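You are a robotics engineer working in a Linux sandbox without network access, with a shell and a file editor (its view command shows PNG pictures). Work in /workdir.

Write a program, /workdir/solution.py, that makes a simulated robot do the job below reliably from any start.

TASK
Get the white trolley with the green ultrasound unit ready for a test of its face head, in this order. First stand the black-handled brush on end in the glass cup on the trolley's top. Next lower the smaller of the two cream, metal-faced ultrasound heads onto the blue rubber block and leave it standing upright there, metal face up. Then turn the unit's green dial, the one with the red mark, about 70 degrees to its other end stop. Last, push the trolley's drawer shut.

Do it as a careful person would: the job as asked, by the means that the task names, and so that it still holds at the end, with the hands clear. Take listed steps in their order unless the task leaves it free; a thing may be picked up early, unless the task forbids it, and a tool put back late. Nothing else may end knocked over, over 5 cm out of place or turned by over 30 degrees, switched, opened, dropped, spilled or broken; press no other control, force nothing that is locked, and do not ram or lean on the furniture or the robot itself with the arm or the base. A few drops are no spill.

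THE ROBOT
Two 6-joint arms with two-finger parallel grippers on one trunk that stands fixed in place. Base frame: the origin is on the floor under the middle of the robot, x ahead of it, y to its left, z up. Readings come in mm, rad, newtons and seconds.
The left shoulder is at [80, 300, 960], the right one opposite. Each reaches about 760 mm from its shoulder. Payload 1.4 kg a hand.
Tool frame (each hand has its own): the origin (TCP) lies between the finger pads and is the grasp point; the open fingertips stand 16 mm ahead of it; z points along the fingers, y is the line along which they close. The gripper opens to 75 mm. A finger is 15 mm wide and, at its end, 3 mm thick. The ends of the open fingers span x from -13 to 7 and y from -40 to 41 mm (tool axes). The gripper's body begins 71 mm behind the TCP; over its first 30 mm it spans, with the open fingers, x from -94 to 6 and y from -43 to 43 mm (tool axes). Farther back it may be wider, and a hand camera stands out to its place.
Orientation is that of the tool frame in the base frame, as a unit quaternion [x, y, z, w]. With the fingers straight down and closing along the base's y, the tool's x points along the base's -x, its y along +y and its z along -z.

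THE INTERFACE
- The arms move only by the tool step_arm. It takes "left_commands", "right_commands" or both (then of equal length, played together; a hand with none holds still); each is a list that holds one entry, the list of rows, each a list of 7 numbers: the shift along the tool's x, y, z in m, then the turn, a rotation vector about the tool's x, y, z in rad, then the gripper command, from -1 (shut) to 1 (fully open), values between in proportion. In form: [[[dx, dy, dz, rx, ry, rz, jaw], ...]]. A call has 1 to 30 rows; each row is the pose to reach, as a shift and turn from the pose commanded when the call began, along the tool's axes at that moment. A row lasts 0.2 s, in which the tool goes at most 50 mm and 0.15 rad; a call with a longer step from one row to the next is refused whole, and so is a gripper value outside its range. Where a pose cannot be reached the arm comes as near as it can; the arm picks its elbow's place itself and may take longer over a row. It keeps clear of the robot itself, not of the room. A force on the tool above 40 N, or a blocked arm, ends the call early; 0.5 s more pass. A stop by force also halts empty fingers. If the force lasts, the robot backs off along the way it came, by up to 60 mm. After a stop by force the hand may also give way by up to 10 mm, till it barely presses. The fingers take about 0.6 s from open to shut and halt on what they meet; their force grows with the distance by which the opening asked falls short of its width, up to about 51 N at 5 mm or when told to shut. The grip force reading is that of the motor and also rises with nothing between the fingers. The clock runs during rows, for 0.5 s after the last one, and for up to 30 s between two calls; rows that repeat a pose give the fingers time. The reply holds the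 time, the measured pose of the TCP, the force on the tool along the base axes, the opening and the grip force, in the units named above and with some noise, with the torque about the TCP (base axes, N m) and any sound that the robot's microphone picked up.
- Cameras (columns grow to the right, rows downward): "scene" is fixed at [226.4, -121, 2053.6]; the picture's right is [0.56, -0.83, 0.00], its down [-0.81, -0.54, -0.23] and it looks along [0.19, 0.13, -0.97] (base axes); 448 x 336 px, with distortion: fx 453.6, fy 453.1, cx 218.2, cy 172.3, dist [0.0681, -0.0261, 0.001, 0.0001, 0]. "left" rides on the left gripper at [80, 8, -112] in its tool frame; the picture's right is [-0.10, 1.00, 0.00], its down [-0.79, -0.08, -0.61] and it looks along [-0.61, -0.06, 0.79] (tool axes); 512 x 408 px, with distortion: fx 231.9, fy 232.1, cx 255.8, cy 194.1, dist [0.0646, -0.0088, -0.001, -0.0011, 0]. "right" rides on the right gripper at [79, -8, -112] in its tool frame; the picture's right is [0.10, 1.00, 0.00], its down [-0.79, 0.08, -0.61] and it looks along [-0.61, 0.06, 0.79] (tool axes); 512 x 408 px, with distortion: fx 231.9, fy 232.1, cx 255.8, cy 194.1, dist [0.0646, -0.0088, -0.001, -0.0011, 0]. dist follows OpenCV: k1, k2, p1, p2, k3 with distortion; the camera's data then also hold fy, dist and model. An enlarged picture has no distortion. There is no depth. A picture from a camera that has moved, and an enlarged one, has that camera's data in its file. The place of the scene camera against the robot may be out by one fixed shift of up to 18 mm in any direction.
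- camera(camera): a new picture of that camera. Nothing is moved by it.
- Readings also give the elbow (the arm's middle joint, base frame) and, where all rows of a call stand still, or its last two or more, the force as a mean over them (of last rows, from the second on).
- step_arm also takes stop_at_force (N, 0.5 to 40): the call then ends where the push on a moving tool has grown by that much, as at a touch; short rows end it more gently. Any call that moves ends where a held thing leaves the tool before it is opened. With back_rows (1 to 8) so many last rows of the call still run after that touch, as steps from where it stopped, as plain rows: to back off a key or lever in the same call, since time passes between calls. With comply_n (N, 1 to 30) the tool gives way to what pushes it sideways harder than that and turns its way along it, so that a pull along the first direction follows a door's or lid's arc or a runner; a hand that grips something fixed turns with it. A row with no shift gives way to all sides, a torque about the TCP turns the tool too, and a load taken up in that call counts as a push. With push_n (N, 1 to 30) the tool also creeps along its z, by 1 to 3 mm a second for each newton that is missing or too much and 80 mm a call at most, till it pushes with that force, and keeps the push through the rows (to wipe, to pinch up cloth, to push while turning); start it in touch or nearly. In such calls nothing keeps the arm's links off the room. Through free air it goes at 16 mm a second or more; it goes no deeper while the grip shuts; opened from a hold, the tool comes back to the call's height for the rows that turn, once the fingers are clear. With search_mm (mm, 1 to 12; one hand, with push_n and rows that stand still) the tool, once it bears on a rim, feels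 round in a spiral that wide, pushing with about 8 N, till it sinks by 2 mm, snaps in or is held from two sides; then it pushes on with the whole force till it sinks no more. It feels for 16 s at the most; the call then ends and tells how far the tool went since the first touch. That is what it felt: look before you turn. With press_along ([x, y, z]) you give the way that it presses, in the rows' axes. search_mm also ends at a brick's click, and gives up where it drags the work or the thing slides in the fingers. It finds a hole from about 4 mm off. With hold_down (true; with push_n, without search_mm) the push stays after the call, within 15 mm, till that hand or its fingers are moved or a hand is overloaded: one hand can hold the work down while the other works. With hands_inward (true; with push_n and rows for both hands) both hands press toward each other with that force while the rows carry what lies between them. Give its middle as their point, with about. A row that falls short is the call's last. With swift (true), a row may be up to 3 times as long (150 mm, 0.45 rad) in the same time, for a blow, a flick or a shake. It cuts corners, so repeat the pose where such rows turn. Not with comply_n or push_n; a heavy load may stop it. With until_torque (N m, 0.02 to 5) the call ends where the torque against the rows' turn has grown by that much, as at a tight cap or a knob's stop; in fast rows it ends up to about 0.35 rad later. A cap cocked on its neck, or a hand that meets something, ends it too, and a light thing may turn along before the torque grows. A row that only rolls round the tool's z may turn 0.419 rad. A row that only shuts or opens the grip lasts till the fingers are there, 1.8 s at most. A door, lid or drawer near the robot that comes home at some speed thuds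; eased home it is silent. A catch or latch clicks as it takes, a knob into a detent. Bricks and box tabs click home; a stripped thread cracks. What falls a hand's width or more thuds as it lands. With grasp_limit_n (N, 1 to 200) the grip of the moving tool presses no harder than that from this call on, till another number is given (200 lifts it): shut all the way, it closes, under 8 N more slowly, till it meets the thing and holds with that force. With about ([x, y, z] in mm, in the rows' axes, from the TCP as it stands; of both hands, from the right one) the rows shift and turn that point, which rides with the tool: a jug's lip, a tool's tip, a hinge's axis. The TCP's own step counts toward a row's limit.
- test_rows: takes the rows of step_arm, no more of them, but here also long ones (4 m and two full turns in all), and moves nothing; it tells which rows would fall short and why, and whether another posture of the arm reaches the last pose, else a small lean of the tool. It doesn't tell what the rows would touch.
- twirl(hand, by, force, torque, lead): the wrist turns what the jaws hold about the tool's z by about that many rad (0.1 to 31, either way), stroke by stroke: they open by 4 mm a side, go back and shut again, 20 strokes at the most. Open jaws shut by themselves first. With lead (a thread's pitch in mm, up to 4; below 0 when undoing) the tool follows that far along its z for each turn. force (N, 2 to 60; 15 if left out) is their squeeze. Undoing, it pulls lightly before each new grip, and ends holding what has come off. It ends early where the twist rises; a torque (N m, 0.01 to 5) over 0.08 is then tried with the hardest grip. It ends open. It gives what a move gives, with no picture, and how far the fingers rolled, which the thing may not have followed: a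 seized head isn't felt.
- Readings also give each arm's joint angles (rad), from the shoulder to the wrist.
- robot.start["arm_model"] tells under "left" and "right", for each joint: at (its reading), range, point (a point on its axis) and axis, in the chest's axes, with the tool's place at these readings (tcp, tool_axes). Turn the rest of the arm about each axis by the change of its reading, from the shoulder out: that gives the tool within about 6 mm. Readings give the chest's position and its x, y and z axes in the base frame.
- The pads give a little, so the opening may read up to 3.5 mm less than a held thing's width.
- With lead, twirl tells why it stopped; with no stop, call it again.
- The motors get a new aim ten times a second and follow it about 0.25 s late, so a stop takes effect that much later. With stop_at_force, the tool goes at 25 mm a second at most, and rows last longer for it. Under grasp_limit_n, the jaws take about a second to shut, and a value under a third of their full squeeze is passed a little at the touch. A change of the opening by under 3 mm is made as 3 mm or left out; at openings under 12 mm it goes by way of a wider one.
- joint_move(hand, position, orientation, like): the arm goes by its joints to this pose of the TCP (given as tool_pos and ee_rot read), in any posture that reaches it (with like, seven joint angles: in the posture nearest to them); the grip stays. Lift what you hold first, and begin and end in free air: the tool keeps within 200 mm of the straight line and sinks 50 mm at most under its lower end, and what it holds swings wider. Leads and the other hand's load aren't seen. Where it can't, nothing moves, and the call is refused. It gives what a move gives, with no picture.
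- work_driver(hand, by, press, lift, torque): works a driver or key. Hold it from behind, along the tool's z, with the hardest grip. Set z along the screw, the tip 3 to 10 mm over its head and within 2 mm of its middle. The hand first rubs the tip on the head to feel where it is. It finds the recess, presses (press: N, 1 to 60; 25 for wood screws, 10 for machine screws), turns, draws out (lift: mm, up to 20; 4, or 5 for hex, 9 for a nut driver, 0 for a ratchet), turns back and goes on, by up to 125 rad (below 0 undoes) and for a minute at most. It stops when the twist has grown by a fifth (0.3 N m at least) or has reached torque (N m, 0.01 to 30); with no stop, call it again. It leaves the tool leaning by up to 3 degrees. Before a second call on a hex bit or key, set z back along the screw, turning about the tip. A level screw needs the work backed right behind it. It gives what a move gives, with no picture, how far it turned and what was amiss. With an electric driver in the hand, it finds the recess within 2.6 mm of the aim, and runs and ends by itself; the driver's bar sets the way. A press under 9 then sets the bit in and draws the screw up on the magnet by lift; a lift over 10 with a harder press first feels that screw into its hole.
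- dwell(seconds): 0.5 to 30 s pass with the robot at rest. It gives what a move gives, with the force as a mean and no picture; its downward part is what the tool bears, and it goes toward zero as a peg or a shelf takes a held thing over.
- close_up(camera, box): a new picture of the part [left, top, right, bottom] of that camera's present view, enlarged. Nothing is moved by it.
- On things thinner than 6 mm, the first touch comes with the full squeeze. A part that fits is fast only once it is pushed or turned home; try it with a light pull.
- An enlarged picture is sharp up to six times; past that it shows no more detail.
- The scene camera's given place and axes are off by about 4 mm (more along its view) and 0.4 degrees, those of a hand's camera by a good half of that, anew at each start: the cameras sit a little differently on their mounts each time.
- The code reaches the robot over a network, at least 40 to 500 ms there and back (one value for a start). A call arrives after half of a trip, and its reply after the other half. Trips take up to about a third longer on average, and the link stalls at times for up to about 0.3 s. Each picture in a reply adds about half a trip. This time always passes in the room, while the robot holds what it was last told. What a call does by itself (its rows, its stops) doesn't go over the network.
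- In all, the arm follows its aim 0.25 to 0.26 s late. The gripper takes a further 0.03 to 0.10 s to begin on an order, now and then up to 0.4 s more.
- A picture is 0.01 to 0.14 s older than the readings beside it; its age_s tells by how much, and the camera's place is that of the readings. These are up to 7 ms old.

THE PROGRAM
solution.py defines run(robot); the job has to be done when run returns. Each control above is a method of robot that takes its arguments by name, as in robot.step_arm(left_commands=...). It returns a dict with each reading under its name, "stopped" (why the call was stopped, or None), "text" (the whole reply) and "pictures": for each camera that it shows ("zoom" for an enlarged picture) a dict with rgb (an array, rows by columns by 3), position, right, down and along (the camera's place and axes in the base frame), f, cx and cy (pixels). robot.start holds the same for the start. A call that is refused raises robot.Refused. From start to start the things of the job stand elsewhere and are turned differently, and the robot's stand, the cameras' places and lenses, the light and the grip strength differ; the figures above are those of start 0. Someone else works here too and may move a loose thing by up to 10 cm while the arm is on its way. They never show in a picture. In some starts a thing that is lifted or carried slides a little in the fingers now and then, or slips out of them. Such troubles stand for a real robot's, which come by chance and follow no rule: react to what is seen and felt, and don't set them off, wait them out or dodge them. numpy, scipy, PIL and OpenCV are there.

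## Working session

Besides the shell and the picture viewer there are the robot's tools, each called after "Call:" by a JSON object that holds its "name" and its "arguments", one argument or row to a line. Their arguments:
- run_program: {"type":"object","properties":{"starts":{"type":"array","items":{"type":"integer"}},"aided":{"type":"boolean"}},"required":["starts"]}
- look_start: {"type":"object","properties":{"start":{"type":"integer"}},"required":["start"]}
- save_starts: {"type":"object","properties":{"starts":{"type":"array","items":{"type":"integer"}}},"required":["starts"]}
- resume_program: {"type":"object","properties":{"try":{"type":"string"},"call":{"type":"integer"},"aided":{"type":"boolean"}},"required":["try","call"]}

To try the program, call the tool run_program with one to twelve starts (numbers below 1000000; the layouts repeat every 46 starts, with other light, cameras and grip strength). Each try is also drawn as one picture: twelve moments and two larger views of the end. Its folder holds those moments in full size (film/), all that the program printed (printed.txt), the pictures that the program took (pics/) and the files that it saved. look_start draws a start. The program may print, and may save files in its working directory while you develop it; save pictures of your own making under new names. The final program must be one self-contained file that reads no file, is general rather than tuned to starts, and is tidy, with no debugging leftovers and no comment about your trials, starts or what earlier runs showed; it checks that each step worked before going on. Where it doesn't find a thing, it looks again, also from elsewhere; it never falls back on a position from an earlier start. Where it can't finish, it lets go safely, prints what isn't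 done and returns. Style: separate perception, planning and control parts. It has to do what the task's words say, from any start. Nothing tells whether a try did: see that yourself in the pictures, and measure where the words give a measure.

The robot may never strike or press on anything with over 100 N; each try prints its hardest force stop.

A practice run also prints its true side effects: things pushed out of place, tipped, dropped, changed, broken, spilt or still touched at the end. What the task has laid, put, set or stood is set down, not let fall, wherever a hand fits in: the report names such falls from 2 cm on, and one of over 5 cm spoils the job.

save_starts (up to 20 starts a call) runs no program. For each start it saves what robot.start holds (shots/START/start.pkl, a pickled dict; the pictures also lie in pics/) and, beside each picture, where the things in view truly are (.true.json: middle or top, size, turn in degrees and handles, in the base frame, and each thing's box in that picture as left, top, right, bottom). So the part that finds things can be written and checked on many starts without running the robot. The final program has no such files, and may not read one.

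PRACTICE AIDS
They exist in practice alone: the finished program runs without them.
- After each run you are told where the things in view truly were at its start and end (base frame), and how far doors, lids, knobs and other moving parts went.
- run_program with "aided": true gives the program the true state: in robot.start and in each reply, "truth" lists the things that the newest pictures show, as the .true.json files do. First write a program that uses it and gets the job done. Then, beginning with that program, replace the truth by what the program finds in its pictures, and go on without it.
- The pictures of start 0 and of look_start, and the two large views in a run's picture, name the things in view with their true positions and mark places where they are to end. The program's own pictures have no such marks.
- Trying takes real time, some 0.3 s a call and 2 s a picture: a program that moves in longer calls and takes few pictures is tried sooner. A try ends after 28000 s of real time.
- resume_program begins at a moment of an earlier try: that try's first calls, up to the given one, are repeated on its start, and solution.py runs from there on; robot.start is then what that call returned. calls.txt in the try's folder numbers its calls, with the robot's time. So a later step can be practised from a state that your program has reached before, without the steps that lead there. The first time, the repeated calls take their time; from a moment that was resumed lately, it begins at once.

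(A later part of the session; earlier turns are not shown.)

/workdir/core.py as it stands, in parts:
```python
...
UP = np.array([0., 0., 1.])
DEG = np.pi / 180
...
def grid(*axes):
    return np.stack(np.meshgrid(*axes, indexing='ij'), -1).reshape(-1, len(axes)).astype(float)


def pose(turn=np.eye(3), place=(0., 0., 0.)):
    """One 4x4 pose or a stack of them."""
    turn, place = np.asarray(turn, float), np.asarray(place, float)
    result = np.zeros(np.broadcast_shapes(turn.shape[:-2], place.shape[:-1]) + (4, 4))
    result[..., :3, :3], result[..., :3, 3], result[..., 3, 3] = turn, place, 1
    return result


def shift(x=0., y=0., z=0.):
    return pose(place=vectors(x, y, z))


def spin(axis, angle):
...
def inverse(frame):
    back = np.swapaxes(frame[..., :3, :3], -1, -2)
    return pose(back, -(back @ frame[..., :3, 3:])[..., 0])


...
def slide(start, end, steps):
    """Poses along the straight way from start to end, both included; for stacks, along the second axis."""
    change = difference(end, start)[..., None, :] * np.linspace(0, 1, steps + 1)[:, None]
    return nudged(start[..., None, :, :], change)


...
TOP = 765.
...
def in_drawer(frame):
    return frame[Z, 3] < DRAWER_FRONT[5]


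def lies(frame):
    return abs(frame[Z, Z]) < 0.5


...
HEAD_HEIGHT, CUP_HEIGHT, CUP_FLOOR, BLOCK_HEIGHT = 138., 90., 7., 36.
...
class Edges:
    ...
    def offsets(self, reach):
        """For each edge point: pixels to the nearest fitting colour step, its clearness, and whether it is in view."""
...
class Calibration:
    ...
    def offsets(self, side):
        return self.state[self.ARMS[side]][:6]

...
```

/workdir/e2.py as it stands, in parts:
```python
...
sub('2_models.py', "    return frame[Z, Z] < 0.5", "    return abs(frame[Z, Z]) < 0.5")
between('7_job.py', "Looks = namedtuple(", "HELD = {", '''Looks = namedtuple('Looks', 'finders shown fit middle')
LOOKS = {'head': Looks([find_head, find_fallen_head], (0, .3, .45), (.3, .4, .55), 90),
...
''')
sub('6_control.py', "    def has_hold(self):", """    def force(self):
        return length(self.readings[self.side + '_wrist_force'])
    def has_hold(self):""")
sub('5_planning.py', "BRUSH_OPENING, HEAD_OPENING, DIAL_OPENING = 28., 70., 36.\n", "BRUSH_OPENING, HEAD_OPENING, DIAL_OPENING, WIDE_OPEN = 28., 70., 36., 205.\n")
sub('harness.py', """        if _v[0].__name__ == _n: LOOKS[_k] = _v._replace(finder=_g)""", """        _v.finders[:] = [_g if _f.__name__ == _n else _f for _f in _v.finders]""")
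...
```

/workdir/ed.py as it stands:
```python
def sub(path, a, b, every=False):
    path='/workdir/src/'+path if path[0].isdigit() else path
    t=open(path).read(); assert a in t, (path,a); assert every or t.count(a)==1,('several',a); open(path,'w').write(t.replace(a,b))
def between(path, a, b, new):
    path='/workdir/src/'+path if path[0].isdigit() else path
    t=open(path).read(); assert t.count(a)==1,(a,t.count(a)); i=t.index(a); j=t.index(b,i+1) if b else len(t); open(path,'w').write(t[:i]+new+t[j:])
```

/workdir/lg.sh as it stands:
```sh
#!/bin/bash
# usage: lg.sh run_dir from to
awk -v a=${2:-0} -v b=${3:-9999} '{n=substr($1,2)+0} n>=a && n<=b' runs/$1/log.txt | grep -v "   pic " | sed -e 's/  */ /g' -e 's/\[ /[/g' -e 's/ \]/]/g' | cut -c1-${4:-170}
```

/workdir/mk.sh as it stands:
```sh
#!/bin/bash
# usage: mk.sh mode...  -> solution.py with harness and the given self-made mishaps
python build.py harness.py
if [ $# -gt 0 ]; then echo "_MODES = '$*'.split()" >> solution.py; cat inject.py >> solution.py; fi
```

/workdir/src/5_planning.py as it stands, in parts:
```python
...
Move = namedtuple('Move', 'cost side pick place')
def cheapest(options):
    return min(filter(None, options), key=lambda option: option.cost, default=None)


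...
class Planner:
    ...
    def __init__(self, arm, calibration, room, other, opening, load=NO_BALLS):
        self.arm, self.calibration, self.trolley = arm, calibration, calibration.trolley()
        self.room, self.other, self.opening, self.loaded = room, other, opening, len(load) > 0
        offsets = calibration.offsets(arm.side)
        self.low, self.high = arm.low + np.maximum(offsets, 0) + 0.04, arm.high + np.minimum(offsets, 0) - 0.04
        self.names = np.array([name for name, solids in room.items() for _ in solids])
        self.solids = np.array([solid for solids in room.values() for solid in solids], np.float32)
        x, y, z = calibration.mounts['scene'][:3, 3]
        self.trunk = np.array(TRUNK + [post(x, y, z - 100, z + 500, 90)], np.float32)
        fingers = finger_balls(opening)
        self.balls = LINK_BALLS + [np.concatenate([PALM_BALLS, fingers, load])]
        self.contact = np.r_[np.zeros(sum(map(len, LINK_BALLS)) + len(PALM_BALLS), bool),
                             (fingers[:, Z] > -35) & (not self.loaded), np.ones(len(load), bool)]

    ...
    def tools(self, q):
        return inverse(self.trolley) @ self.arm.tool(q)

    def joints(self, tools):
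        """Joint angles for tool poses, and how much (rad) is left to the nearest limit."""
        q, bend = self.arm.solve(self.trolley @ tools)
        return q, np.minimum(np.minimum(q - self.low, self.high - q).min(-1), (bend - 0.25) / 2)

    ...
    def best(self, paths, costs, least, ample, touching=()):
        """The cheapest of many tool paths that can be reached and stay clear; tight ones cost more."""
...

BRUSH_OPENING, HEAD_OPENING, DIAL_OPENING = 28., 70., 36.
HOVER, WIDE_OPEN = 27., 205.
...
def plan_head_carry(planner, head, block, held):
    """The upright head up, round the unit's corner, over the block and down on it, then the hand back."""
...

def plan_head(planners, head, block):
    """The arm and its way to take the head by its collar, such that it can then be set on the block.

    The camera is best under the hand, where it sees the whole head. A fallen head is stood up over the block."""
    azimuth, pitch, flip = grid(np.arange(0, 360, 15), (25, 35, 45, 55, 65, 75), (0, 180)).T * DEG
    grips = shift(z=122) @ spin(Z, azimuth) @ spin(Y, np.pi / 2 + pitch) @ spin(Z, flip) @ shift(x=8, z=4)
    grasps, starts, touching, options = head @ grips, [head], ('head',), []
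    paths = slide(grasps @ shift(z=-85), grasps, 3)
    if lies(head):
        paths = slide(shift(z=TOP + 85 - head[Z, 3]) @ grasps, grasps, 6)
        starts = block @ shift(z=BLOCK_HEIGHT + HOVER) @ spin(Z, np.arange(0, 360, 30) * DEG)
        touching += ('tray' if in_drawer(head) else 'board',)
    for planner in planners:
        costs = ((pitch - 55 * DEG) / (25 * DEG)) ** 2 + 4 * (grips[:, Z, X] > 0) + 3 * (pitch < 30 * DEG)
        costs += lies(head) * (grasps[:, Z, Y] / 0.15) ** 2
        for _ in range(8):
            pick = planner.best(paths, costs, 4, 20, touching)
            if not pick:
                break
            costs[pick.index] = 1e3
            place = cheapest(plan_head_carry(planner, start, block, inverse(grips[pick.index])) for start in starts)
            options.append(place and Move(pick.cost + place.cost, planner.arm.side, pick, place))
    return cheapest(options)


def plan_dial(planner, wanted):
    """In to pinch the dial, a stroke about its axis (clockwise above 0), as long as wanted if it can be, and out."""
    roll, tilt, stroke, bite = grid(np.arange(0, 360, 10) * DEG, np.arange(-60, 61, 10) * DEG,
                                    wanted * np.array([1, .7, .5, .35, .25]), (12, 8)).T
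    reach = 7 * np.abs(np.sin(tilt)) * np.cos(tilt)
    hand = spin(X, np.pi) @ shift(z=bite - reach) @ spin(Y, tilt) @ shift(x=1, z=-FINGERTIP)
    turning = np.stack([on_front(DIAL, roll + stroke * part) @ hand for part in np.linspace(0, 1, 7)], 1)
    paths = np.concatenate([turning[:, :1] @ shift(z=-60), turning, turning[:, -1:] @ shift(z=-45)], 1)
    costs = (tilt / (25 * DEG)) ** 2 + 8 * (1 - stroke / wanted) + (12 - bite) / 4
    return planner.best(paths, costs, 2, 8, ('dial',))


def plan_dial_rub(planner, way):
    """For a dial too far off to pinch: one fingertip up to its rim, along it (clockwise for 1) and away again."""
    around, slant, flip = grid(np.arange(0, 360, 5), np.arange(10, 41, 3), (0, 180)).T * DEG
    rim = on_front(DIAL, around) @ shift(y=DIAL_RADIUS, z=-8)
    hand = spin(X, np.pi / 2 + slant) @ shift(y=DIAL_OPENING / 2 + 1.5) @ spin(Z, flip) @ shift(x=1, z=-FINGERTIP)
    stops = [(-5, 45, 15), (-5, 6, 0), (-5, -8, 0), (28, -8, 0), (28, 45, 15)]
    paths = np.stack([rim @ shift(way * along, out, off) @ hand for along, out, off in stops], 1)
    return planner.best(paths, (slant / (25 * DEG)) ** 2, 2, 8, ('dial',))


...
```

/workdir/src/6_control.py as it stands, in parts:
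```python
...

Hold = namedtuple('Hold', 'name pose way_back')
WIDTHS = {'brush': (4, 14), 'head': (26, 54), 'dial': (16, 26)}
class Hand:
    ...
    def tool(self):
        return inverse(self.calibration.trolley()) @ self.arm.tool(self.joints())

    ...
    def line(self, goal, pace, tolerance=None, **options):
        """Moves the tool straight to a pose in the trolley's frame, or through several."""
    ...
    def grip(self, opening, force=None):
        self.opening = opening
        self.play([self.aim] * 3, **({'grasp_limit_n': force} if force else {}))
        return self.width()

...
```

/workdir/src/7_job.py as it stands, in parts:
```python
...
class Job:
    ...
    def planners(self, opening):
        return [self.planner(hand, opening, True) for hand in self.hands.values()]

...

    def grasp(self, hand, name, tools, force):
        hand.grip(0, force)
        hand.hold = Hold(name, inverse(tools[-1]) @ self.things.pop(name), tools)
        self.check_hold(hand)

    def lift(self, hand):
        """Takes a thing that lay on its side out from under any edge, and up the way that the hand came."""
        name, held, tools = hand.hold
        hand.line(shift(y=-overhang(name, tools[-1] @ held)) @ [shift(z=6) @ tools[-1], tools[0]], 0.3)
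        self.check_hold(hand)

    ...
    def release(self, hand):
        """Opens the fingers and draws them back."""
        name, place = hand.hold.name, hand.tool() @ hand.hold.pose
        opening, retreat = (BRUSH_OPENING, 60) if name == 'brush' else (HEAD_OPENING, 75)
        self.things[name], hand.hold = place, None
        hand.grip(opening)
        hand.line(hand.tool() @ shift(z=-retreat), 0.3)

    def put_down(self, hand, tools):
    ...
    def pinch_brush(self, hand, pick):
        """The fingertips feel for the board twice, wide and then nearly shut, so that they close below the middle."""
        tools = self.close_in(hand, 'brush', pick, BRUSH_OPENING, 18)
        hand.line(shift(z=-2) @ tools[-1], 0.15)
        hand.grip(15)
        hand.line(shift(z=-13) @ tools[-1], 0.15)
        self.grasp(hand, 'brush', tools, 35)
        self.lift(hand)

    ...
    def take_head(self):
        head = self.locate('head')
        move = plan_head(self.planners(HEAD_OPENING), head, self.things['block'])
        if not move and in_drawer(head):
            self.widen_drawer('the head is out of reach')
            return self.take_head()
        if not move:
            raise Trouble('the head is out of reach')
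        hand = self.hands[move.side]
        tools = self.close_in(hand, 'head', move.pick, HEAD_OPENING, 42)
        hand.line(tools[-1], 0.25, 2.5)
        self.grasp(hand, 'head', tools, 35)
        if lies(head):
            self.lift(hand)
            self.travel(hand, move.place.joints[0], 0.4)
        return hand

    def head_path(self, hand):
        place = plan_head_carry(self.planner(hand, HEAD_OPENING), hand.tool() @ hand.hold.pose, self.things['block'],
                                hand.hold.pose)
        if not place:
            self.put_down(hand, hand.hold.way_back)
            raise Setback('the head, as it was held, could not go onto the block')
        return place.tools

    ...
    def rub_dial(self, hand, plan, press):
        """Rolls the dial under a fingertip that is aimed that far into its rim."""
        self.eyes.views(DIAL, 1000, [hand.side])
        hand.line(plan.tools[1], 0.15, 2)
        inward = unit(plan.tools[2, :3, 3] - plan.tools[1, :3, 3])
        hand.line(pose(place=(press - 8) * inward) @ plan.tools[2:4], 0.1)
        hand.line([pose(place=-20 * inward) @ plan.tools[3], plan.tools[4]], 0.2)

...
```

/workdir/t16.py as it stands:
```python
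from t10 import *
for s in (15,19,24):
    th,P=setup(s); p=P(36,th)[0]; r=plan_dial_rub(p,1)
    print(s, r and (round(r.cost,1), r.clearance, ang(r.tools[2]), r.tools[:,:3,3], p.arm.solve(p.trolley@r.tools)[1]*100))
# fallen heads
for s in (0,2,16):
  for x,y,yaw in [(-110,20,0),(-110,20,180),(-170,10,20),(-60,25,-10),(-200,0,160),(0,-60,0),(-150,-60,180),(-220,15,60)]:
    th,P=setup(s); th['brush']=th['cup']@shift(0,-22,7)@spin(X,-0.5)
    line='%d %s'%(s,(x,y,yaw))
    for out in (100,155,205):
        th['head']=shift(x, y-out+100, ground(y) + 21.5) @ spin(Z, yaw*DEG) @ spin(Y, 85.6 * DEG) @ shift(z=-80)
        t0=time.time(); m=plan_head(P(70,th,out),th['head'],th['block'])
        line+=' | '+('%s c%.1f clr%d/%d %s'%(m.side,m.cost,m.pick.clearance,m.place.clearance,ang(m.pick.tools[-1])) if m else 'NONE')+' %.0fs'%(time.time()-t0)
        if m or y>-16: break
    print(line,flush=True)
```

```bash
cd /workdir && python - <<'E'
from ed import *
sub('5_planning.py', "        return q, np.minimum(np.minimum(q - self.low, self.high - q).min(-1), (bend - 0.25) / 2)", "        return q, np.minimum(np.minimum(q - self.low, self.high - q).min(-1), (bend - self.least_bend) / 2)")
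sub('5_planning.py', "        self.names = np.array(", "        self.least_bend = 0.18 + max(offsets[2], 0)\n        self.names = np.array(")
sub('5_planning.py', "np.arange(0, 360, 5), np.arange(10, 41, 3), (0, 180))", "np.arange(0, 360, 3), np.arange(10, 41, 2), (0, 180))")
sub('5_planning.py', "(-5, -8, 0), (28, -8, 0), (28, 45, 15)]", "(-5, -4, 0), (24, -4, 0), (24, 45, 15)]")
sub('7_job.py', "(press - 8) * inward", "(press - 4) * inward")
between('5_planning.py', "def plan_head(", "def plan_dial(", '''def head_grips(fallen):
    """Tool poses in the head's frame, and their costs. It stands best held by the collar, with the camera under the
    hand, where it sees the whole head. Lying, it is taken by the neck."""
    azimuth, pitch, flip = grid(np.arange(0, 360, 10 if fallen else 15), np.arange(5 if fallen else 35, 76, 10),
                                (0, 180)).T * DEG
    grips = shift(z=68 if fallen else 122) @ spin(Z, azimuth) @ spin(Y, np.pi / 2 + pitch) @ spin(Z, flip)
    if fallen:
        return grips @ shift(x=3, z=-6), ((pitch - 25 * DEG) / (25 * DEG)) ** 2
    return grips @ shift(x=8, z=4), ((pitch - 55 * DEG) / (25 * DEG)) ** 2 + 4 * (grips[:, Z, X] > 0)


def plan_head(planners, head, block):
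    """The arm and its way to take the head such that it can then be set on the block; if fallen, it is stood up."""
    grips, costs = head_grips(lies(head))
    grasps, starts, touching, options = head @ grips, [head], ('head',), []
    paths = slide(grasps @ shift(z=-85), grasps, 3)
    if lies(head):
        above = (TOP + 85 - head[Z, 3]) * UP - 25 * grasps[:, :3, Z]
        paths, costs = slide(pose(place=above) @ grasps, grasps, 6), costs + (grasps[:, Z, Y] / 0.3) ** 2
        starts = block @ shift(z=BLOCK_HEIGHT + HOVER) @ spin(Z, np.arange(0, 360, 15) * DEG)
        touching += ('tray' if in_drawer(head) else 'board',)
    for planner in planners:
        untried = costs.copy()
        for _ in range(8):
            pick = planner.best(paths, untried, 4, 20, touching)
            if not pick or pick.cost > 1e3:
                break
            untried[pick.index] = 1e3
            place = cheapest(plan_head_carry(planner, start, block, inverse(grips[pick.index])) for start in starts)
            options.append(place and Move(pick.cost + place.cost, planner.arm.side, pick, place))
    return cheapest(options)


''')
sub('5_planning.py', "BRUSH_OPENING, HEAD_OPENING, DIAL_OPENING = 28., 70., 36.", "BRUSH_OPENING, HEAD_OPENING, NECK_OPENING, DIAL_OPENING = 28., 70., 52., 36.")
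sub('t16.py', "p=P(36,th)[0]", "del th['brush']; p=P(36,th)[0]")
sub('t16.py', "P(70,th,out)", "P(52,th,out)")
sub('t16.py', "ang(m.pick.tools[-1]))", "ang(m.pick.tools[-1])+' > '+ang(m.place.tools[-1])+' cam%+d'%np.sign(m.place.tools[-1][2,0]))")
E
python build.py; python t16.py
```

```text
1991 lines; longest 120
15 (np.float64(0.4), np.float32(8.077686), 'az  17 dn 20', array([[106.,  10., 871.],
       [143.,  25., 857.],
       [152.,  25., 853.],
       [162.,  25., 881.],
       [117.,  10., 898.]]), array([120.,  94.,  86.,  73., 111.]))
19 (np.float64(2.8), np.float32(4.4465637), 'az  12 dn 14', array([[103.,  11., 865.],
       [141.,  26., 855.],
       [150.,  26., 852.],
       [158.,  26., 880.],
       [111.,  11., 893.]]), array([95., 57., 42., 22., 87.]))
24 (np.float64(2.8), np.float32(4.4465637), 'az  12 dn 14', array([[103.,  11., 865.],
       [141.,  26., 855.],
       [150.,  26., 852.],
       [158.,  26., 880.],
       [111.,  11., 893.]]), array([95., 57., 42., 22., 87.]))
0 (-110, 20, 0) | right c4.0 clr10/25 az 111 dn 58 > az  89 dn 14 cam-1 1s
0 (-110, 20, 180) | left c3.0 clr8/19 az  28 dn 54 > az 100 dn 35 cam+1 1s
0 (-170, 10, 20) | right c5.4 clr9/11 az 112 dn 60 > az  89 dn  4 cam-1 1s
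0 (-60, 25, -10) | right c7.2 clr5/23 az 112 dn 46 > az  84 dn 24 cam-1 1s
0 (-200, 0, 160) | left c1.6 clr10/16 az  -4 dn 58 > az  95 dn 35 cam+1 1s
0 (0, -60, 0) | NONE 0s | NONE 0s | NONE 0s
0 (-150, -60, 180) | NONE 0s | right c3.3 clr8/11 az -86 dn 80 > az  85 dn  4 cam-1 1s
0 (-220, 15, 60) | NONE 0s
2 (-110, 20, 0) | right c4.0 clr10/25 az 111 dn 58 > az  89 dn 14 cam-1 1s
2 (-110, 20, 180) | right c3.6 clr5/23 az  41 dn 61 > az  85 dn 24 cam-1 1s
2 (-170, 10, 20) | right c6.5 clr7/23 az 127 dn 49 > az  85 dn 14 cam-1 1s
2 (-60, 25, -10) | right c7.2 clr5/23 az 112 dn 46 > az  84 dn 24 cam-1 1s
2 (-200, 0, 160) | left c3.0 clr10/7 az  -4 dn 58 > az  80 dn 35 cam+1 1s
2 (0, -60, 0) | NONE 0s | NONE 0s | NONE 0s
2 (-150, -60, 180) | NONE 0s | right c5.0 clr8/11 az -86 dn 80 > az  85 dn  4 cam-1 1s
2 (-220, 15, 60) | NONE 0s
16 (-110, 20, 0) | NONE 0s
16 (-110, 20, 180) | left c3.7 clr8/18 az  28 dn 54 > az 100 dn 35 cam+1 1s
16 (-170, 10, 20) | NONE 0s
16 (-60, 25, -10) | NONE 0s
16 (-200, 0, 160) | left c1.6 clr10/16 az  -4 dn 58 > az  95 dn 35 cam+1 1s
16 (0, -60, 0) | NONE 0s | NONE 0s | NONE 0s
16 (-150, -60, 180) | NONE 0s | NONE 0s | NONE 1s
16 (-220, 15, 60) | NONE 0s
```

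```bash
cd /workdir && python - <<'E'
from ed import *
sub('5_planning.py', "        for _ in range(8):\n            pick = planner.best(paths, untried", "        for _ in range(30 if lies(head) else 8):\n            pick = planner.best(paths, untried")
sub('6_control.py', "'name pose way_back')", "'name pose way_back opening')")
sub('7_job.py', """    def grasp(self, hand, name, tools, force):
        hand.grip(0, force)
        hand.hold = Hold(name, inverse(tools[-1]) @ self.things.pop(name), tools)""", """    def grasp(self, hand, name, tools, opening):
        hand.grip(0, 35)
        hand.hold = Hold(name, inverse(tools[-1]) @ self.things.pop(name), tools, opening)""")
sub('7_job.py', "name, held, tools = hand.hold", "name, held, tools, _ = hand.hold")
sub('7_job.py', """        name, place = hand.hold.name, hand.tool() @ hand.hold.pose
        opening, retreat = (BRUSH_OPENING, 60) if name == 'brush' else (HEAD_OPENING, 75)
        self.things[name], hand.hold = place, None
        hand.grip(opening)
        hand.line(hand.tool() @ shift(z=-retreat), 0.3)
""", """        name, held, _, opening = hand.hold
        self.things[name], hand.hold = hand.tool() @ held, None
        hand.grip(opening)
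        hand.line(hand.tool() @ shift(z=-60 if name == 'brush' else -75), 0.3)
""")
sub('7_job.py', "self.grasp(hand, 'brush', tools, 35)", "self.grasp(hand, 'brush', tools, BRUSH_OPENING)")
sub('7_job.py', "self.grasp(hand, 'head', tools, 35)", "self.grasp(hand, 'head', tools, opening)")
sub('7_job.py', "        move = plan_head(self.planners(HEAD_OPENING), head,", "        opening = NECK_OPENING if lies(head) else HEAD_OPENING\n        move = plan_head(self.planners(opening), head,")
sub('7_job.py', "move.pick, HEAD_OPENING, 42)", "move.pick, opening, 42)")
sub('7_job.py', """        place = plan_head_carry(self.planner(hand, HEAD_OPENING), hand.tool() @ hand.hold.pose, self.things['block'],
                                hand.hold.pose)
""", """        _, held, _, opening = hand.hold
        place = plan_head_carry(self.planner(hand, opening), hand.tool() @ held, self.things['block'], held)
""")
E
python build.py; python t16.py | tail -24 | grep "NONE"; ./mk.sh under topple
```

```text
1991 lines; longest 120
0 (0, -60, 0) | NONE 0s | NONE 0s | NONE 0s
0 (-150, -60, 180) | NONE 0s | right c3.3 clr8/11 az -86 dn 80 > az  85 dn  4 cam-1 1s
0 (-220, 15, 60) | NONE 0s
2 (0, -60, 0) | NONE 0s | NONE 0s | NONE 0s
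2 (-150, -60, 180) | NONE 0s | right c5.0 clr8/11 az -86 dn 80 > az  85 dn  4 cam-1 1s
2 (-220, 15, 60) | NONE 0s
16 (-110, 20, 0) | NONE 0s
16 (-170, 10, 20) | NONE 0s
16 (-60, 25, -10) | NONE 0s
16 (0, -60, 0) | NONE 0s | NONE 0s | NONE 0s
16 (-150, -60, 180) | NONE 0s | NONE 0s | NONE 1s
16 (-220, 15, 60) | NONE 0s
1991 lines; longest 120
```

Call:
{"name": "run_program", "arguments": {
  "starts": [19,3],
  "aided": true
}}

```text
start 19: the program ran to its end; ended at 337 s after 158 calls; force stops 0; side effects: none; picture: runs/016_start19/film.png
truly, at the start (base frame, mm): mask brush middle [697.0, 275.0, 770.0], turned 0.0 degrees; stick cup middle [410.0, 465.0, 810.0], turned -90.0 degrees; face ultrasound head middle [542.0, 278.0, 834.0], turned 23.0 degrees; test block middle [420.0, 360.0, 783.0], turned -90.0 degrees; ultrasound unit head dial middle [820.0, 314.0, 853.0], turned to 0.0 degrees (shut 0.0, open 70.0); white trolley drawer middle [650.0, 264.0, 671.0], slid to 100.0 (shut 0.0, open 270.0); eye shield middle [479.0, 324.0, 654.0], turned -4.0 degrees; eye shield middle [481.0, 256.0, 654.0], turned 4.0 degrees; lip wands box middle [415.0, 560.0, 796.0], turned 0.0 degrees; ultrasound unit start button middle [695.0, 323.0, 857.0], slid to -0.0 (shut 0.0, open 2.0); body ultrasound head middle [535.0, 510.0, 1106.0], turned -90.0 degrees; gel pad sachet middle [634.0, 259.0, 651.0], turned -1.0 degrees; ultrasound unit middle [695.0, 455.0, 979.0], turned 0.0 degrees; skin prep bottle middle [405.0, 375.0, 481.0], turned -42.0 degrees
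truly, at the end (base frame, mm): mask brush middle [701.0, 294.0, 770.0], turned -20.0 degrees; stick cup middle [410.0, 465.0, 810.0], turned -90.0 degrees; face ultrasound head middle [542.0, 278.0, 834.0], turned 23.0 degrees; test block middle [420.0, 360.0, 783.0], turned -90.0 degrees; ultrasound unit head dial middle [820.0, 314.0, 853.0], turned to 0.0 degrees (shut 0.0, open 70.0); white trolley drawer middle [650.0, 264.0, 671.0], slid to 100.0 (shut 0.0, open 270.0); body ultrasound head middle [535.0, 510.0, 1106.0], turned -90.0 degrees; lip wands box middle [415.0, 560.0, 796.0], turned 0.0 degrees; ultrasound unit power button middle [555.0, 323.0, 857.0], slid to -0.0 (shut 0.0, open 2.0); eye shield middle [480.0, 396.0, 654.0], turned 3.0 degrees
truly, parts that move: ultrasound unit head dial turns from 0 (shut) to 70 (open) degrees: 0 at the start, 0 to 0 on the way, 0 at the end; white trolley drawer slides from 0 (shut) to 270 (open) mm: 100 at the start, 100 to 100 on the way, 100 at the end; ultrasound unit start button slides from 0 (shut) to 2 (open) mm: -0 at the start, -0 to -0 on the way, -0 at the end; ultrasound unit power button slides from 0 (shut) to 2 (open) mm: -0 at the start, -0 to -0 on the way, -0 at the end
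Stopped: the brush could not be brought within reach. Not done: stand the brush in the cup; set the face head on the block; turn the dial; shut the drawer
calls 158 pics 71 514s

start 3: the program ran to its end; ended at 351 s after 150 calls; force stops 0; side effects: face head tipped; face ultrasound head was let fall 4 cm into its place; picture: runs/016_start3/film.png
truly, at the start (base frame, mm): mask brush middle [542.0, -154.0, 770.0], turned 120.0 degrees; stick cup middle [484.0, 182.0, 810.0], turned -15.0 degrees; face ultrasound head middle [396.0, -13.0, 834.0], turned 49.0 degrees; test block middle [410.0, 99.0, 783.0], turned -135.0 degrees; ultrasound unit head dial middle [660.0, -217.0, 853.0], turned to 0.0 degrees (shut 0.0, open 70.0); white trolley drawer middle [505.0, -131.0, 671.0], slid to 100.0 (shut 0.0, open 270.0); lip wands box middle [548.0, 244.0, 796.0], turned -45.0 degrees; ultrasound unit start button middle [578.0, -122.0, 857.0], slid to -0.0 (shut 0.0, open 2.0); gel pad sachet middle [556.0, -191.0, 651.0], turned -42.0 degrees; gel pad sachet middle [489.0, -124.0, 651.0], turned -46.0 degrees; ultrasound unit cord middle [687.0, 255.0, 763.0]; gel pad sachet middle [624.0, -259.0, 651.0], turned -42.0 degrees; eye shield middle [426.0, 32.0, 654.0], turned -49.0 degrees; body ultrasound head middle [598.0, 124.0, 1106.0], turned -135.0 degrees; eye shield middle [379.0, -18.0, 654.0], turned -41.0 degrees; ultrasound unit middle [672.0, -28.0, 979.0], turned -45.0 degrees
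truly, at the end (base frame, mm): mask brush middle [498.0, 198.0, 849.0], turned 45.0 degrees; stick cup middle [485.0, 184.0, 810.0], turned -16.0 degrees; face ultrasound head middle [466.0, -37.0, 786.0], turned -138.0 degrees; test block middle [410.0, 99.0, 783.0], turned -135.0 degrees; ultrasound unit head dial middle [660.0, -217.0, 853.0], turned to 0.0 degrees (shut 0.0, open 70.0); white trolley drawer middle [505.0, -131.0, 671.0], slid to 100.0 (shut 0.0, open 270.0); lip wands box middle [548.0, 244.0, 796.0], turned -45.0 degrees; body ultrasound head middle [598.0, 124.0, 1106.0], turned -135.0 degrees; ultrasound unit start button middle [578.0, -122.0, 857.0], slid to -0.0 (shut 0.0, open 2.0)
truly, parts that move: ultrasound unit head dial turns from 0 (shut) to 70 (open) degrees: 0 at the start, 0 to 0 on the way, 0 at the end; white trolley drawer slides from 0 (shut) to 270 (open) mm: 100 at the start, 100 to 100 on the way, 100 at the end; ultrasound unit start button slides from 0 (shut) to 2 (open) mm: -0 at the start, -0 to -0 on the way, -0 at the end; ultrasound unit power button slides from 0 (shut) to 2 (open) mm: -0 at the start, -0 to -0 on the way, -0 at the end
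Setback: the head is not in the fingers
Setback: the left arm cannot go straight there
Stopped: the head is out of reach. Not done: set the face head on the block; turn the dial; shut the drawer
calls 150 pics 72 588s
```

```bash
cd /workdir; ./lg.sh 016_start19 30 85 150 | grep -v "align\|plan_view\|settle\|grip (0,)"
```

```text
[30] find_lying_brush Match(v[87.43, 11.33, -0.0] z770 s[99 99 99 80] f[97 91 99 83] e2573) 
[30] plan_brush_drag Plan(c3.8 clr17 p[-31.1 -6.5 830.] z[61.2 61.2 -50.]) 
[30] plan_brush_drag None 
[31] travel right at [-364.9 -673.9 1039.9] miss [0.1 2. 0.5] [0.1 0.2 0.1] w75.0 F[3.1 0.6 2.4] dq [-0.4 -0.1 -0.2 0.3 -0. 0.3] 7.8s
[33] travel left at [-31.8 -46.2 834.1] miss [-0.7 0.3 4.1] [-0.1 -0.1 0.1] w0.0 F[-6.8 3.4 2.1] dq [0. -0.6 -0.2 -0.5 -0. -0.3] 7.2s
[34] line left at [-32.1 0.8 794.6] miss [-1.1 0.3 0.6] [-0.1 0. 0.1] w0.0 F[-3.4 0.7 1.7] 3.8s
[35] line left at [-30.2 -16.3 786.8] miss [0.9 0.2 1.8] [-0.3 -0.1 -0.2] w0.0 F[-5.4 3.1 2.8] 2.5s
[36] line left at [-29.8 -17. 776.7] miss [1.3 -0.5 2.7] [-0.3 -0.5 -0.1] w0.0 F[-4.8 1.5 2.3] 2.3s
[37] TRUE mask brush ((51, 29, 770), -20, 0)
[37] line left at [-31.1 41.3 772.8] miss [-0.1 -4.8 -1.2] [-0. -0.3 -0.6] w0.0 F[4.2 -2. -1.3] 6.6s
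[38] line left at [-31.4 -46.2 832.5] miss [-0.3 0.3 2.5] [-0.3 -0.5 -0.3] w0.0 F[-5.9 4.4 1.2] 5.0s
[42] find_lying_brush Match(v[89.87, 15.86, 5.92] z770 s[99 99 99 77] f[99 82 93 81] e2429) 
[42] plan_brush_shift None 
[42] plan_brush_drag Plan(c4.8 clr10 p[-28.9 29.7 827.5] z[47. 81.4 -34.2]) 
[42] plan_brush_drag None 
[44] travel left at [-28.2 -4.3 829.2] miss [0.7 -0.4 1.7] [-0.1 -0. 0.2] w0.0 F[-0.4 -1.4 0.5] dq [0. 0.8 2.2 1.7 -0. 0.5] 2.6s
[47] find_lying_brush Match(v[88.69, 14.86, 5.92] z770 s[93 99 99 69] f[96 90 99 79] e1405) 
[47] plan_brush_drag Plan(c4.6 clr11 p[-30.1 29.6 827.5] z[47. 81.4 -34.2]) 
[47] plan_brush_drag None 
[49] travel left at [-30. -4.3 828.1] miss [0.2 0.8 0.6] [-0.1 0.1 0.3] w0.0 F[-5.8 3.1 -0.4] dq [-0.1 -0.9 -2.1 -1.8 -0.1 0.] 2.1s
[53] line left at [-28.9 41. 795.2] miss [1.2 -0.9 3.7] [-0.1 -0.3 -0.2] w0.0 F[6.5 -3.1 -1.2] 9.7s
[54] line left at [-27.2 33.7 779.9] miss [2.9 -0.9 7.4] [-0.7 -1.1 -0.2] w0.0 F[-6.8 3.5 2.8] 5.5s
[55] line left at [-28.8 29.8 829.2] miss [1.3 0.2 1.7] [-0.4 -0.4 -0.] w0.0 F[1.4 -0.8 -1.4] 3.2s
[58] find_lying_brush Match(v[89.58, 15.45, 5.93] z770 s[74 99 99 56] f[96 93 99 84] e279) 
[58] plan_brush_shift None 
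[58] plan_brush_drag Plan(c4.7 clr11 p[-29.5 29.1 827.5] z[47. 81.4 -34.2]) 
[58] plan_brush_drag None 
[60] travel left at [-29. -5.7 830.8] miss [0.5 -0.4 3.4] [-0.3 -0.5 -0.1] w0.0 F[-0.2 1.1 0.4] dq [0. -1. -1.3 -0.9 -0.1 -0.1] 2.6s
[63] find_lying_brush Match(v[88.12, 15.02, 5.91] z770 s[96 99 99 71] f[97 89 99 79] e1522) 
[63] plan_brush_drag Plan(c4.7 clr10 p[-30.3 30.3 827.5] z[47. 81.4 -34.2]) 
[63] plan_brush_drag None 
[65] travel left at [-33.2 -1.7 819.8] miss [-2.9 2.1 -7.7] [0.3 0.9 0.] w0.0 F[1.5 -1.2 -1.6] dq [0. 0.1 1.4 0.7 -0.1 0.1] 
[68] line left at [-29.7 43.6 791.9] miss [0.6 0.5 0.4] [-0.1 -0.3 -0.1] w0.0 F[1.6 -0.9 -0.8] 7.8s
[69] TRUE mask brush ((51, 30, 770), -20, 0)
[69] line left at [-27.1 34.3 779.6] miss [3.2 -1. 7.1] [-0.6 -1. -0.1] w0.0 F[-6. 2.7 2.9] 6.3s
[70] line left at [-30.1 31.9 825.2] miss [0.2 1.6 -2.3] [-0. -0.3 -0.2] w0.0 F[5.5 -2.1 -3.2] 2.6s
[73] find_lying_brush Match(v[95.85, 13.87, 2.23] z655 s[78 99 99 45] f[13 0 0 55] e342) 
[74] travel left at [-380.9 160.8 1038.2] miss [1.4 -0.7 -1.2] [0. 0.2 0.1] w0.0 F[3. 0.9 2.3] dq [-0.3 -0.3 0. -0.2 -0.2 -0.5] 11.4s
[75] travel right at [-111.7 -128.1 950.1] miss [-0.2 0.3 3.1] [0.1 -0.4 0.] w75.0 F[-5.7 -5.9 -1.] dq [0.1 -0.4 -0.3 0.3 0.2 -0.2] 6.2s
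[80] find_lying_brush Match(v[95.57, 15.59, 5.95] z770 s[99 99 99 77] f[84 80 95 76] e1671) 2.0s
[80] plan_brush_shift None 
[80] plan_brush_drag Plan(c7.1 clr4 p[-27.3 30.3 827.5] z[66.4 66.4 -34.2]) 
[80] plan_brush_drag None 
[81] travel right at [-366.1 -673.5 1038.9] miss [-1.7 1. -0.5] [0.2 0.2 -0.1] w75.0 F[2.6 0.8 0.9] dq [-0. 0.2 0.3 0.2 0.1 -0.2] 9.3s
[83] travel left at [-24.8 -4.9 832.4] miss [2.5 -0.2 4.9] [-0.2 -0.7 0.] w0.0 F[-1.7 0.5 2.7] dq [0.1 -0.3 0.3 0.2 -0. -0.2] 10.0s
```

```bash
cd /workdir && ./lg.sh 016_start3 28 62 150 | grep -v "align\|plan_view\|settle\|grip (0,)"; echo ...; ./lg.sh 016_start3 95 150 150 | grep -v "align\|plan_view\|settle\|grip (0,)\|travel"
```

```text
[30] find_lying_brush Match(v[3.57, 22.34, 2.87] z770 s[75 99 99 61] f[98 89 86 83] e1331) 
[30] plan_brush_drag Plan(c5.2 clr8 p[28.8 -6.8 827.5] z[66.4 66.4 -34.2]) 
[30] plan_brush_drag Plan(c0.0 clr37 p[39.2 -9.1 832.3] z[0. 76.6 -64.3]) 
[32] travel right at [39.5 -48.8 832.6] miss [0.3 0.3 0.3] [-0.1 -0.3 -0.2] w0.0 F[-3.8 0.8 1.7] dq [-0.1 -0.2 -0. -0. -0.4 0.] 6.0s
[33] line right at [39.1 -1.9 796.6] miss [-0.1 0.2 0.3] [0.1 -0.1 0.1] w0.0 F[-1. -0.7 2.3] 3.1s
[34] line right at [40.9 -18.8 787.5] miss [1.7 0.3 0.2] [0.2 0.1 -0.] w0.0 F[1.1 -0.1 2.6] 2.9s
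[35] line right at [40.2 -18.5 779.2] miss [1.1 0.6 2.9] [0.4 -0.4 -0.1] w0.0 F[-1.8 -0.5 3.] 2.1s
[36] TRUE mask brush ((48, 65, 770), 180, 0)
[36] line right at [40.2 43.5 779.5] miss [1. -0. 3.2] [0.1 -0.5 -0.1] w0.0 F[-5.1 -2.2 4.3] 6.8s
[37] line right at [38. -50.6 828.8] miss [-1.2 -1.4 -3.5] [-0.1 0.4 -0.1] w0.0 F[4.5 0.1 -1.8] 4.9s
[40] find_lying_brush Match(v[7.19, 64.81, 3.14] z770 s[79 99 99 57] f[96 85 78 83] e3020) 
[40] plan_brush_shift None 3.2s
[40] plan_brush_drag None 
[40] plan_brush_drag Plan(c1.2 clr13 p[44.2 -2.2 827.5] z[0. 94. -34.2]) 
[42] travel right at [42.1 -4.6 825.9] miss [-2.1 -3.1 -1.6] [-0.4 0.5 0.2] w0.0 F[-3. 0.1 2.4] dq [-0.2 -0.2 0.6 -0.4 0.3 -0.1] 3.7s
[45] find_lying_brush Match(v[7.63, 67.1, 3.13] z770 s[94 99 99 65] f[89 97 72 79] e2817) 
[45] plan_brush_drag None 
[45] plan_brush_drag Plan(c2.4 clr13 p[64.6 -4. 827.5] z[0. 94. -34.2]) 
[47] travel right at [66.3 -1.5 831.1] miss [1.6 -0. 3.6] [0.3 -0.2 -0.1] w0.0 F[-3.9 1.7 2.2] dq [0.1 -0.5 -0. 0.1 0. -0.1] 2.3s
[48] line right at [65.7 44.6 790.5] miss [1. -1. -0.9] [-0.2 -0.3 -0.2] w0.0 F[-3.4 -1.3 2.7] 4.4s
[49] TRUE mask brush ((48, 51, 770), 179, 0)
[49] line right at [63.9 3. 774.2] miss [-0.7 2. 1.7] [0.8 -0.6 0.4] w0.0 F[2.4 1.4 -3.3] 8.8s
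[50] line right at [65.2 -4.9 823.4] miss [0.6 -0.9 -4.1] [-0.2 0.3 -0.] w0.0 F[3.1 1.4 -3.9] 3.3s
[53] find_lying_brush Match(v[8.46, 53.19, 3.12] z770 s[99 99 32 72] f[85 98 94 78] e3509) 
[53] plan_brush_shift None 3.2s
[53] plan_brush_drag Plan(c5.5 clr5 p[35.1 5.1 827.5] z[66.4 66.4 -34.2]) 
[53] plan_brush_drag Plan(c0.0 clr30 p[45.4 2.8 832.3] z[0. 76.6 -64.3]) 
[55] travel right at [45.2 -10. 829.4] miss [-0.3 -1.3 -2.8] [-0.1 0.5 0.1] w0.0 F[0.5 -0.7 -3.1] dq [-0.2 -0.5 -0. -0.1 -0.4 0.] 3.2s
[58] find_lying_brush Match(v[8.05, 52.31, 3.09] z770 s[61 99 99 48] f[81 95 99 78] e2154) 
[58] plan_brush_drag Plan(c5.1 clr5 p[34.7 5.2 827.5] z[66.4 66.4 -34.2]) 
[58] plan_brush_drag Plan(c0.0 clr32 p[45. 2.9 832.3] z[0. 76.6 -64.3]) 
[60] travel right at [43.7 -12.4 828.2] miss [-1.3 -1.6 -4.1] [-0.7 0.6 0.] w0.0 F[5.6 0.3 -3.2] dq [-0. -0.5 -0.1 0.3 0. 0.1] 2.1s
[62] line right at [44.5 36.6 795.4] miss [-0.5 0.5 -0.9] [-0.3 -0.1 0.1] w0.0 F[-4.5 0.6 2.4] 5.3s
...
[95] TRUE mask brush ((-240, 216, 856), 92, 78)
[95] line right at [-244.8 208.6 905.7] miss [0.2 2.3 4.7] [0.7 0.3 -0.4] w8.4 F[0.8 2. 2.7] 18.3s
[96] TRUE mask brush ((-238, 228, 849), 90, 63)
[96] grip (28.0,) right at [-244.7 206.9 903.4] w28.3 F[-0.2 -1.4 3.] 2.4s
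[97] line right at [-239.5 148.5 912.1] miss [0.3 -3.4 -14.7] [-2.2 -0.1 -0.5] w28.3 F[4.2 3.4 -1.2] 3.7s
[101] find_standing_brush Match(v[0.26, 4.52, 0.02, 0.36] z774 s[89 99 99 69] f[67 80 86 72] e3439) 2.5s
[103] find_head Match(v[-171.29, 11.7] z765 s[85 37 55] f[95 85 64] e735) 
[103] plan_head Move(c0.2 left Plan(c0.2 clr21 p[-173.3 9.7 878.5] z[50. 50. -70.7]) Plan(c0.0 clr26 p[-276.8 66.2 967.5] z[61.2 35.4 -70.7])) 
[106] grip (70.0,) left at [-548.3 229.5 1037.9] w70.1 F[-0.8 -1.3 -1.1] 
[108] find_head Match(v[-161.93, 7.76] z765 s[99 99 119] f[99 93 62] e3228) 
[109] line left at [-185.9 -15.3 908.2] miss [-0.9 -0.1 -0.] [0. 0.1 0.1] w70.1 F[-2.8 4.2 -0.5] 3.4s
[110] find_head Match(v[-162.96, 7.31] z765 s[99 99 111] f[99 91 61] e3225) 
[112] line left at [-162.7 4.6 878.7] miss [2.2 -0.7 0.2] [-0.2 -0.5 0.4] w70.1 F[1.5 -0.4 -1.] 5.0s
[113] TRUE face ultrasound head ((-161, 6, 834), 94, 1)
[113] grip (0, 35) left at [-162.7 4.6 878.8] w48.2 F[1.8 -1.9 0.] 3.4s
[114] TRUE face ultrasound head ((-163, 4, 889), 94, 2)
[114] line left at [-162.6 3.5 933.8] miss [-1.2 -0.8 -7.7] [-0.1 1. 0.1] w48.2 F[3.5 -3.1 -2.3] 5.3s
[115] find_held Match(v[1.57, 2.08, -0.77, -0.0] z820 s[94 74 72] f[99 97 60] e2231) 
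[115] INJECT topple
[116] TRUE face ultrasound head ((-127, 8, 838), 93, 26)
[116] line left at [-106.4 7.4 878.2] miss [-0.3 -8.4 0.] [-0.6 -0.4 -0.4] w48.2 F[-7.2 4.4 -1.6] 16.7s
[117] TRUE face ultrasound head ((-94, 39, 786), -93, 85)
[117] grip (68.2,) left at [-104. -1.4 876.9] w68.2 F[0.8 -2.8 0.2] 5.2s
[118] line left at [-105.9 -12.9 901.3] miss [2.5 0.4 2.8] [-0.2 -0.6 0.2] w68.4 F[-3.6 5.2 -1.7] 4.5s
[119] PRINT Setback: the head is not in the fingers
[120] grip (28.0,) left at [-106.3 -12.7 900.] w28.1 F[-2.2 3.7 -0.7] 
[120] PRINT Setback: the left arm cannot go straight there
[124] find_head Match(v[248.75, 27.3] z801 s[36 15 41] f[83 0 57] e664) 
[128] find_head Match(v[54.82, 47.01] z801 s[96 90 82] f[74 97 39] e251) 
[134] find_head Match(v[-180.28, 270.84] z801 s[93 53 86] f[66 0 58] e573) 
[140] find_head Match(v[-149.88, 396.2] z801 s[75 0 41] f[62 0 75] e722) 
[146] find_head Match(v[-267.14, 162.21] z801 s[99 99 118] f[34 28 59] e956) 
[149] find_head Match(v[-263.66, 207.95] z765 s[54 99 97] f[36 0 73] e877) 
[149] find_fallen_head Match(v[-84.15, 38.36, 6.18] z780 s[99 99 122] f[98 77 66] e2416) 5.4s
[149] plan_head None 
[149] PRINT Stopped: the head is out of reach. Not done: set the face head on the block; turn the dial; shut the drawer
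[150] PRINT calls 150 pics 72 588s
```

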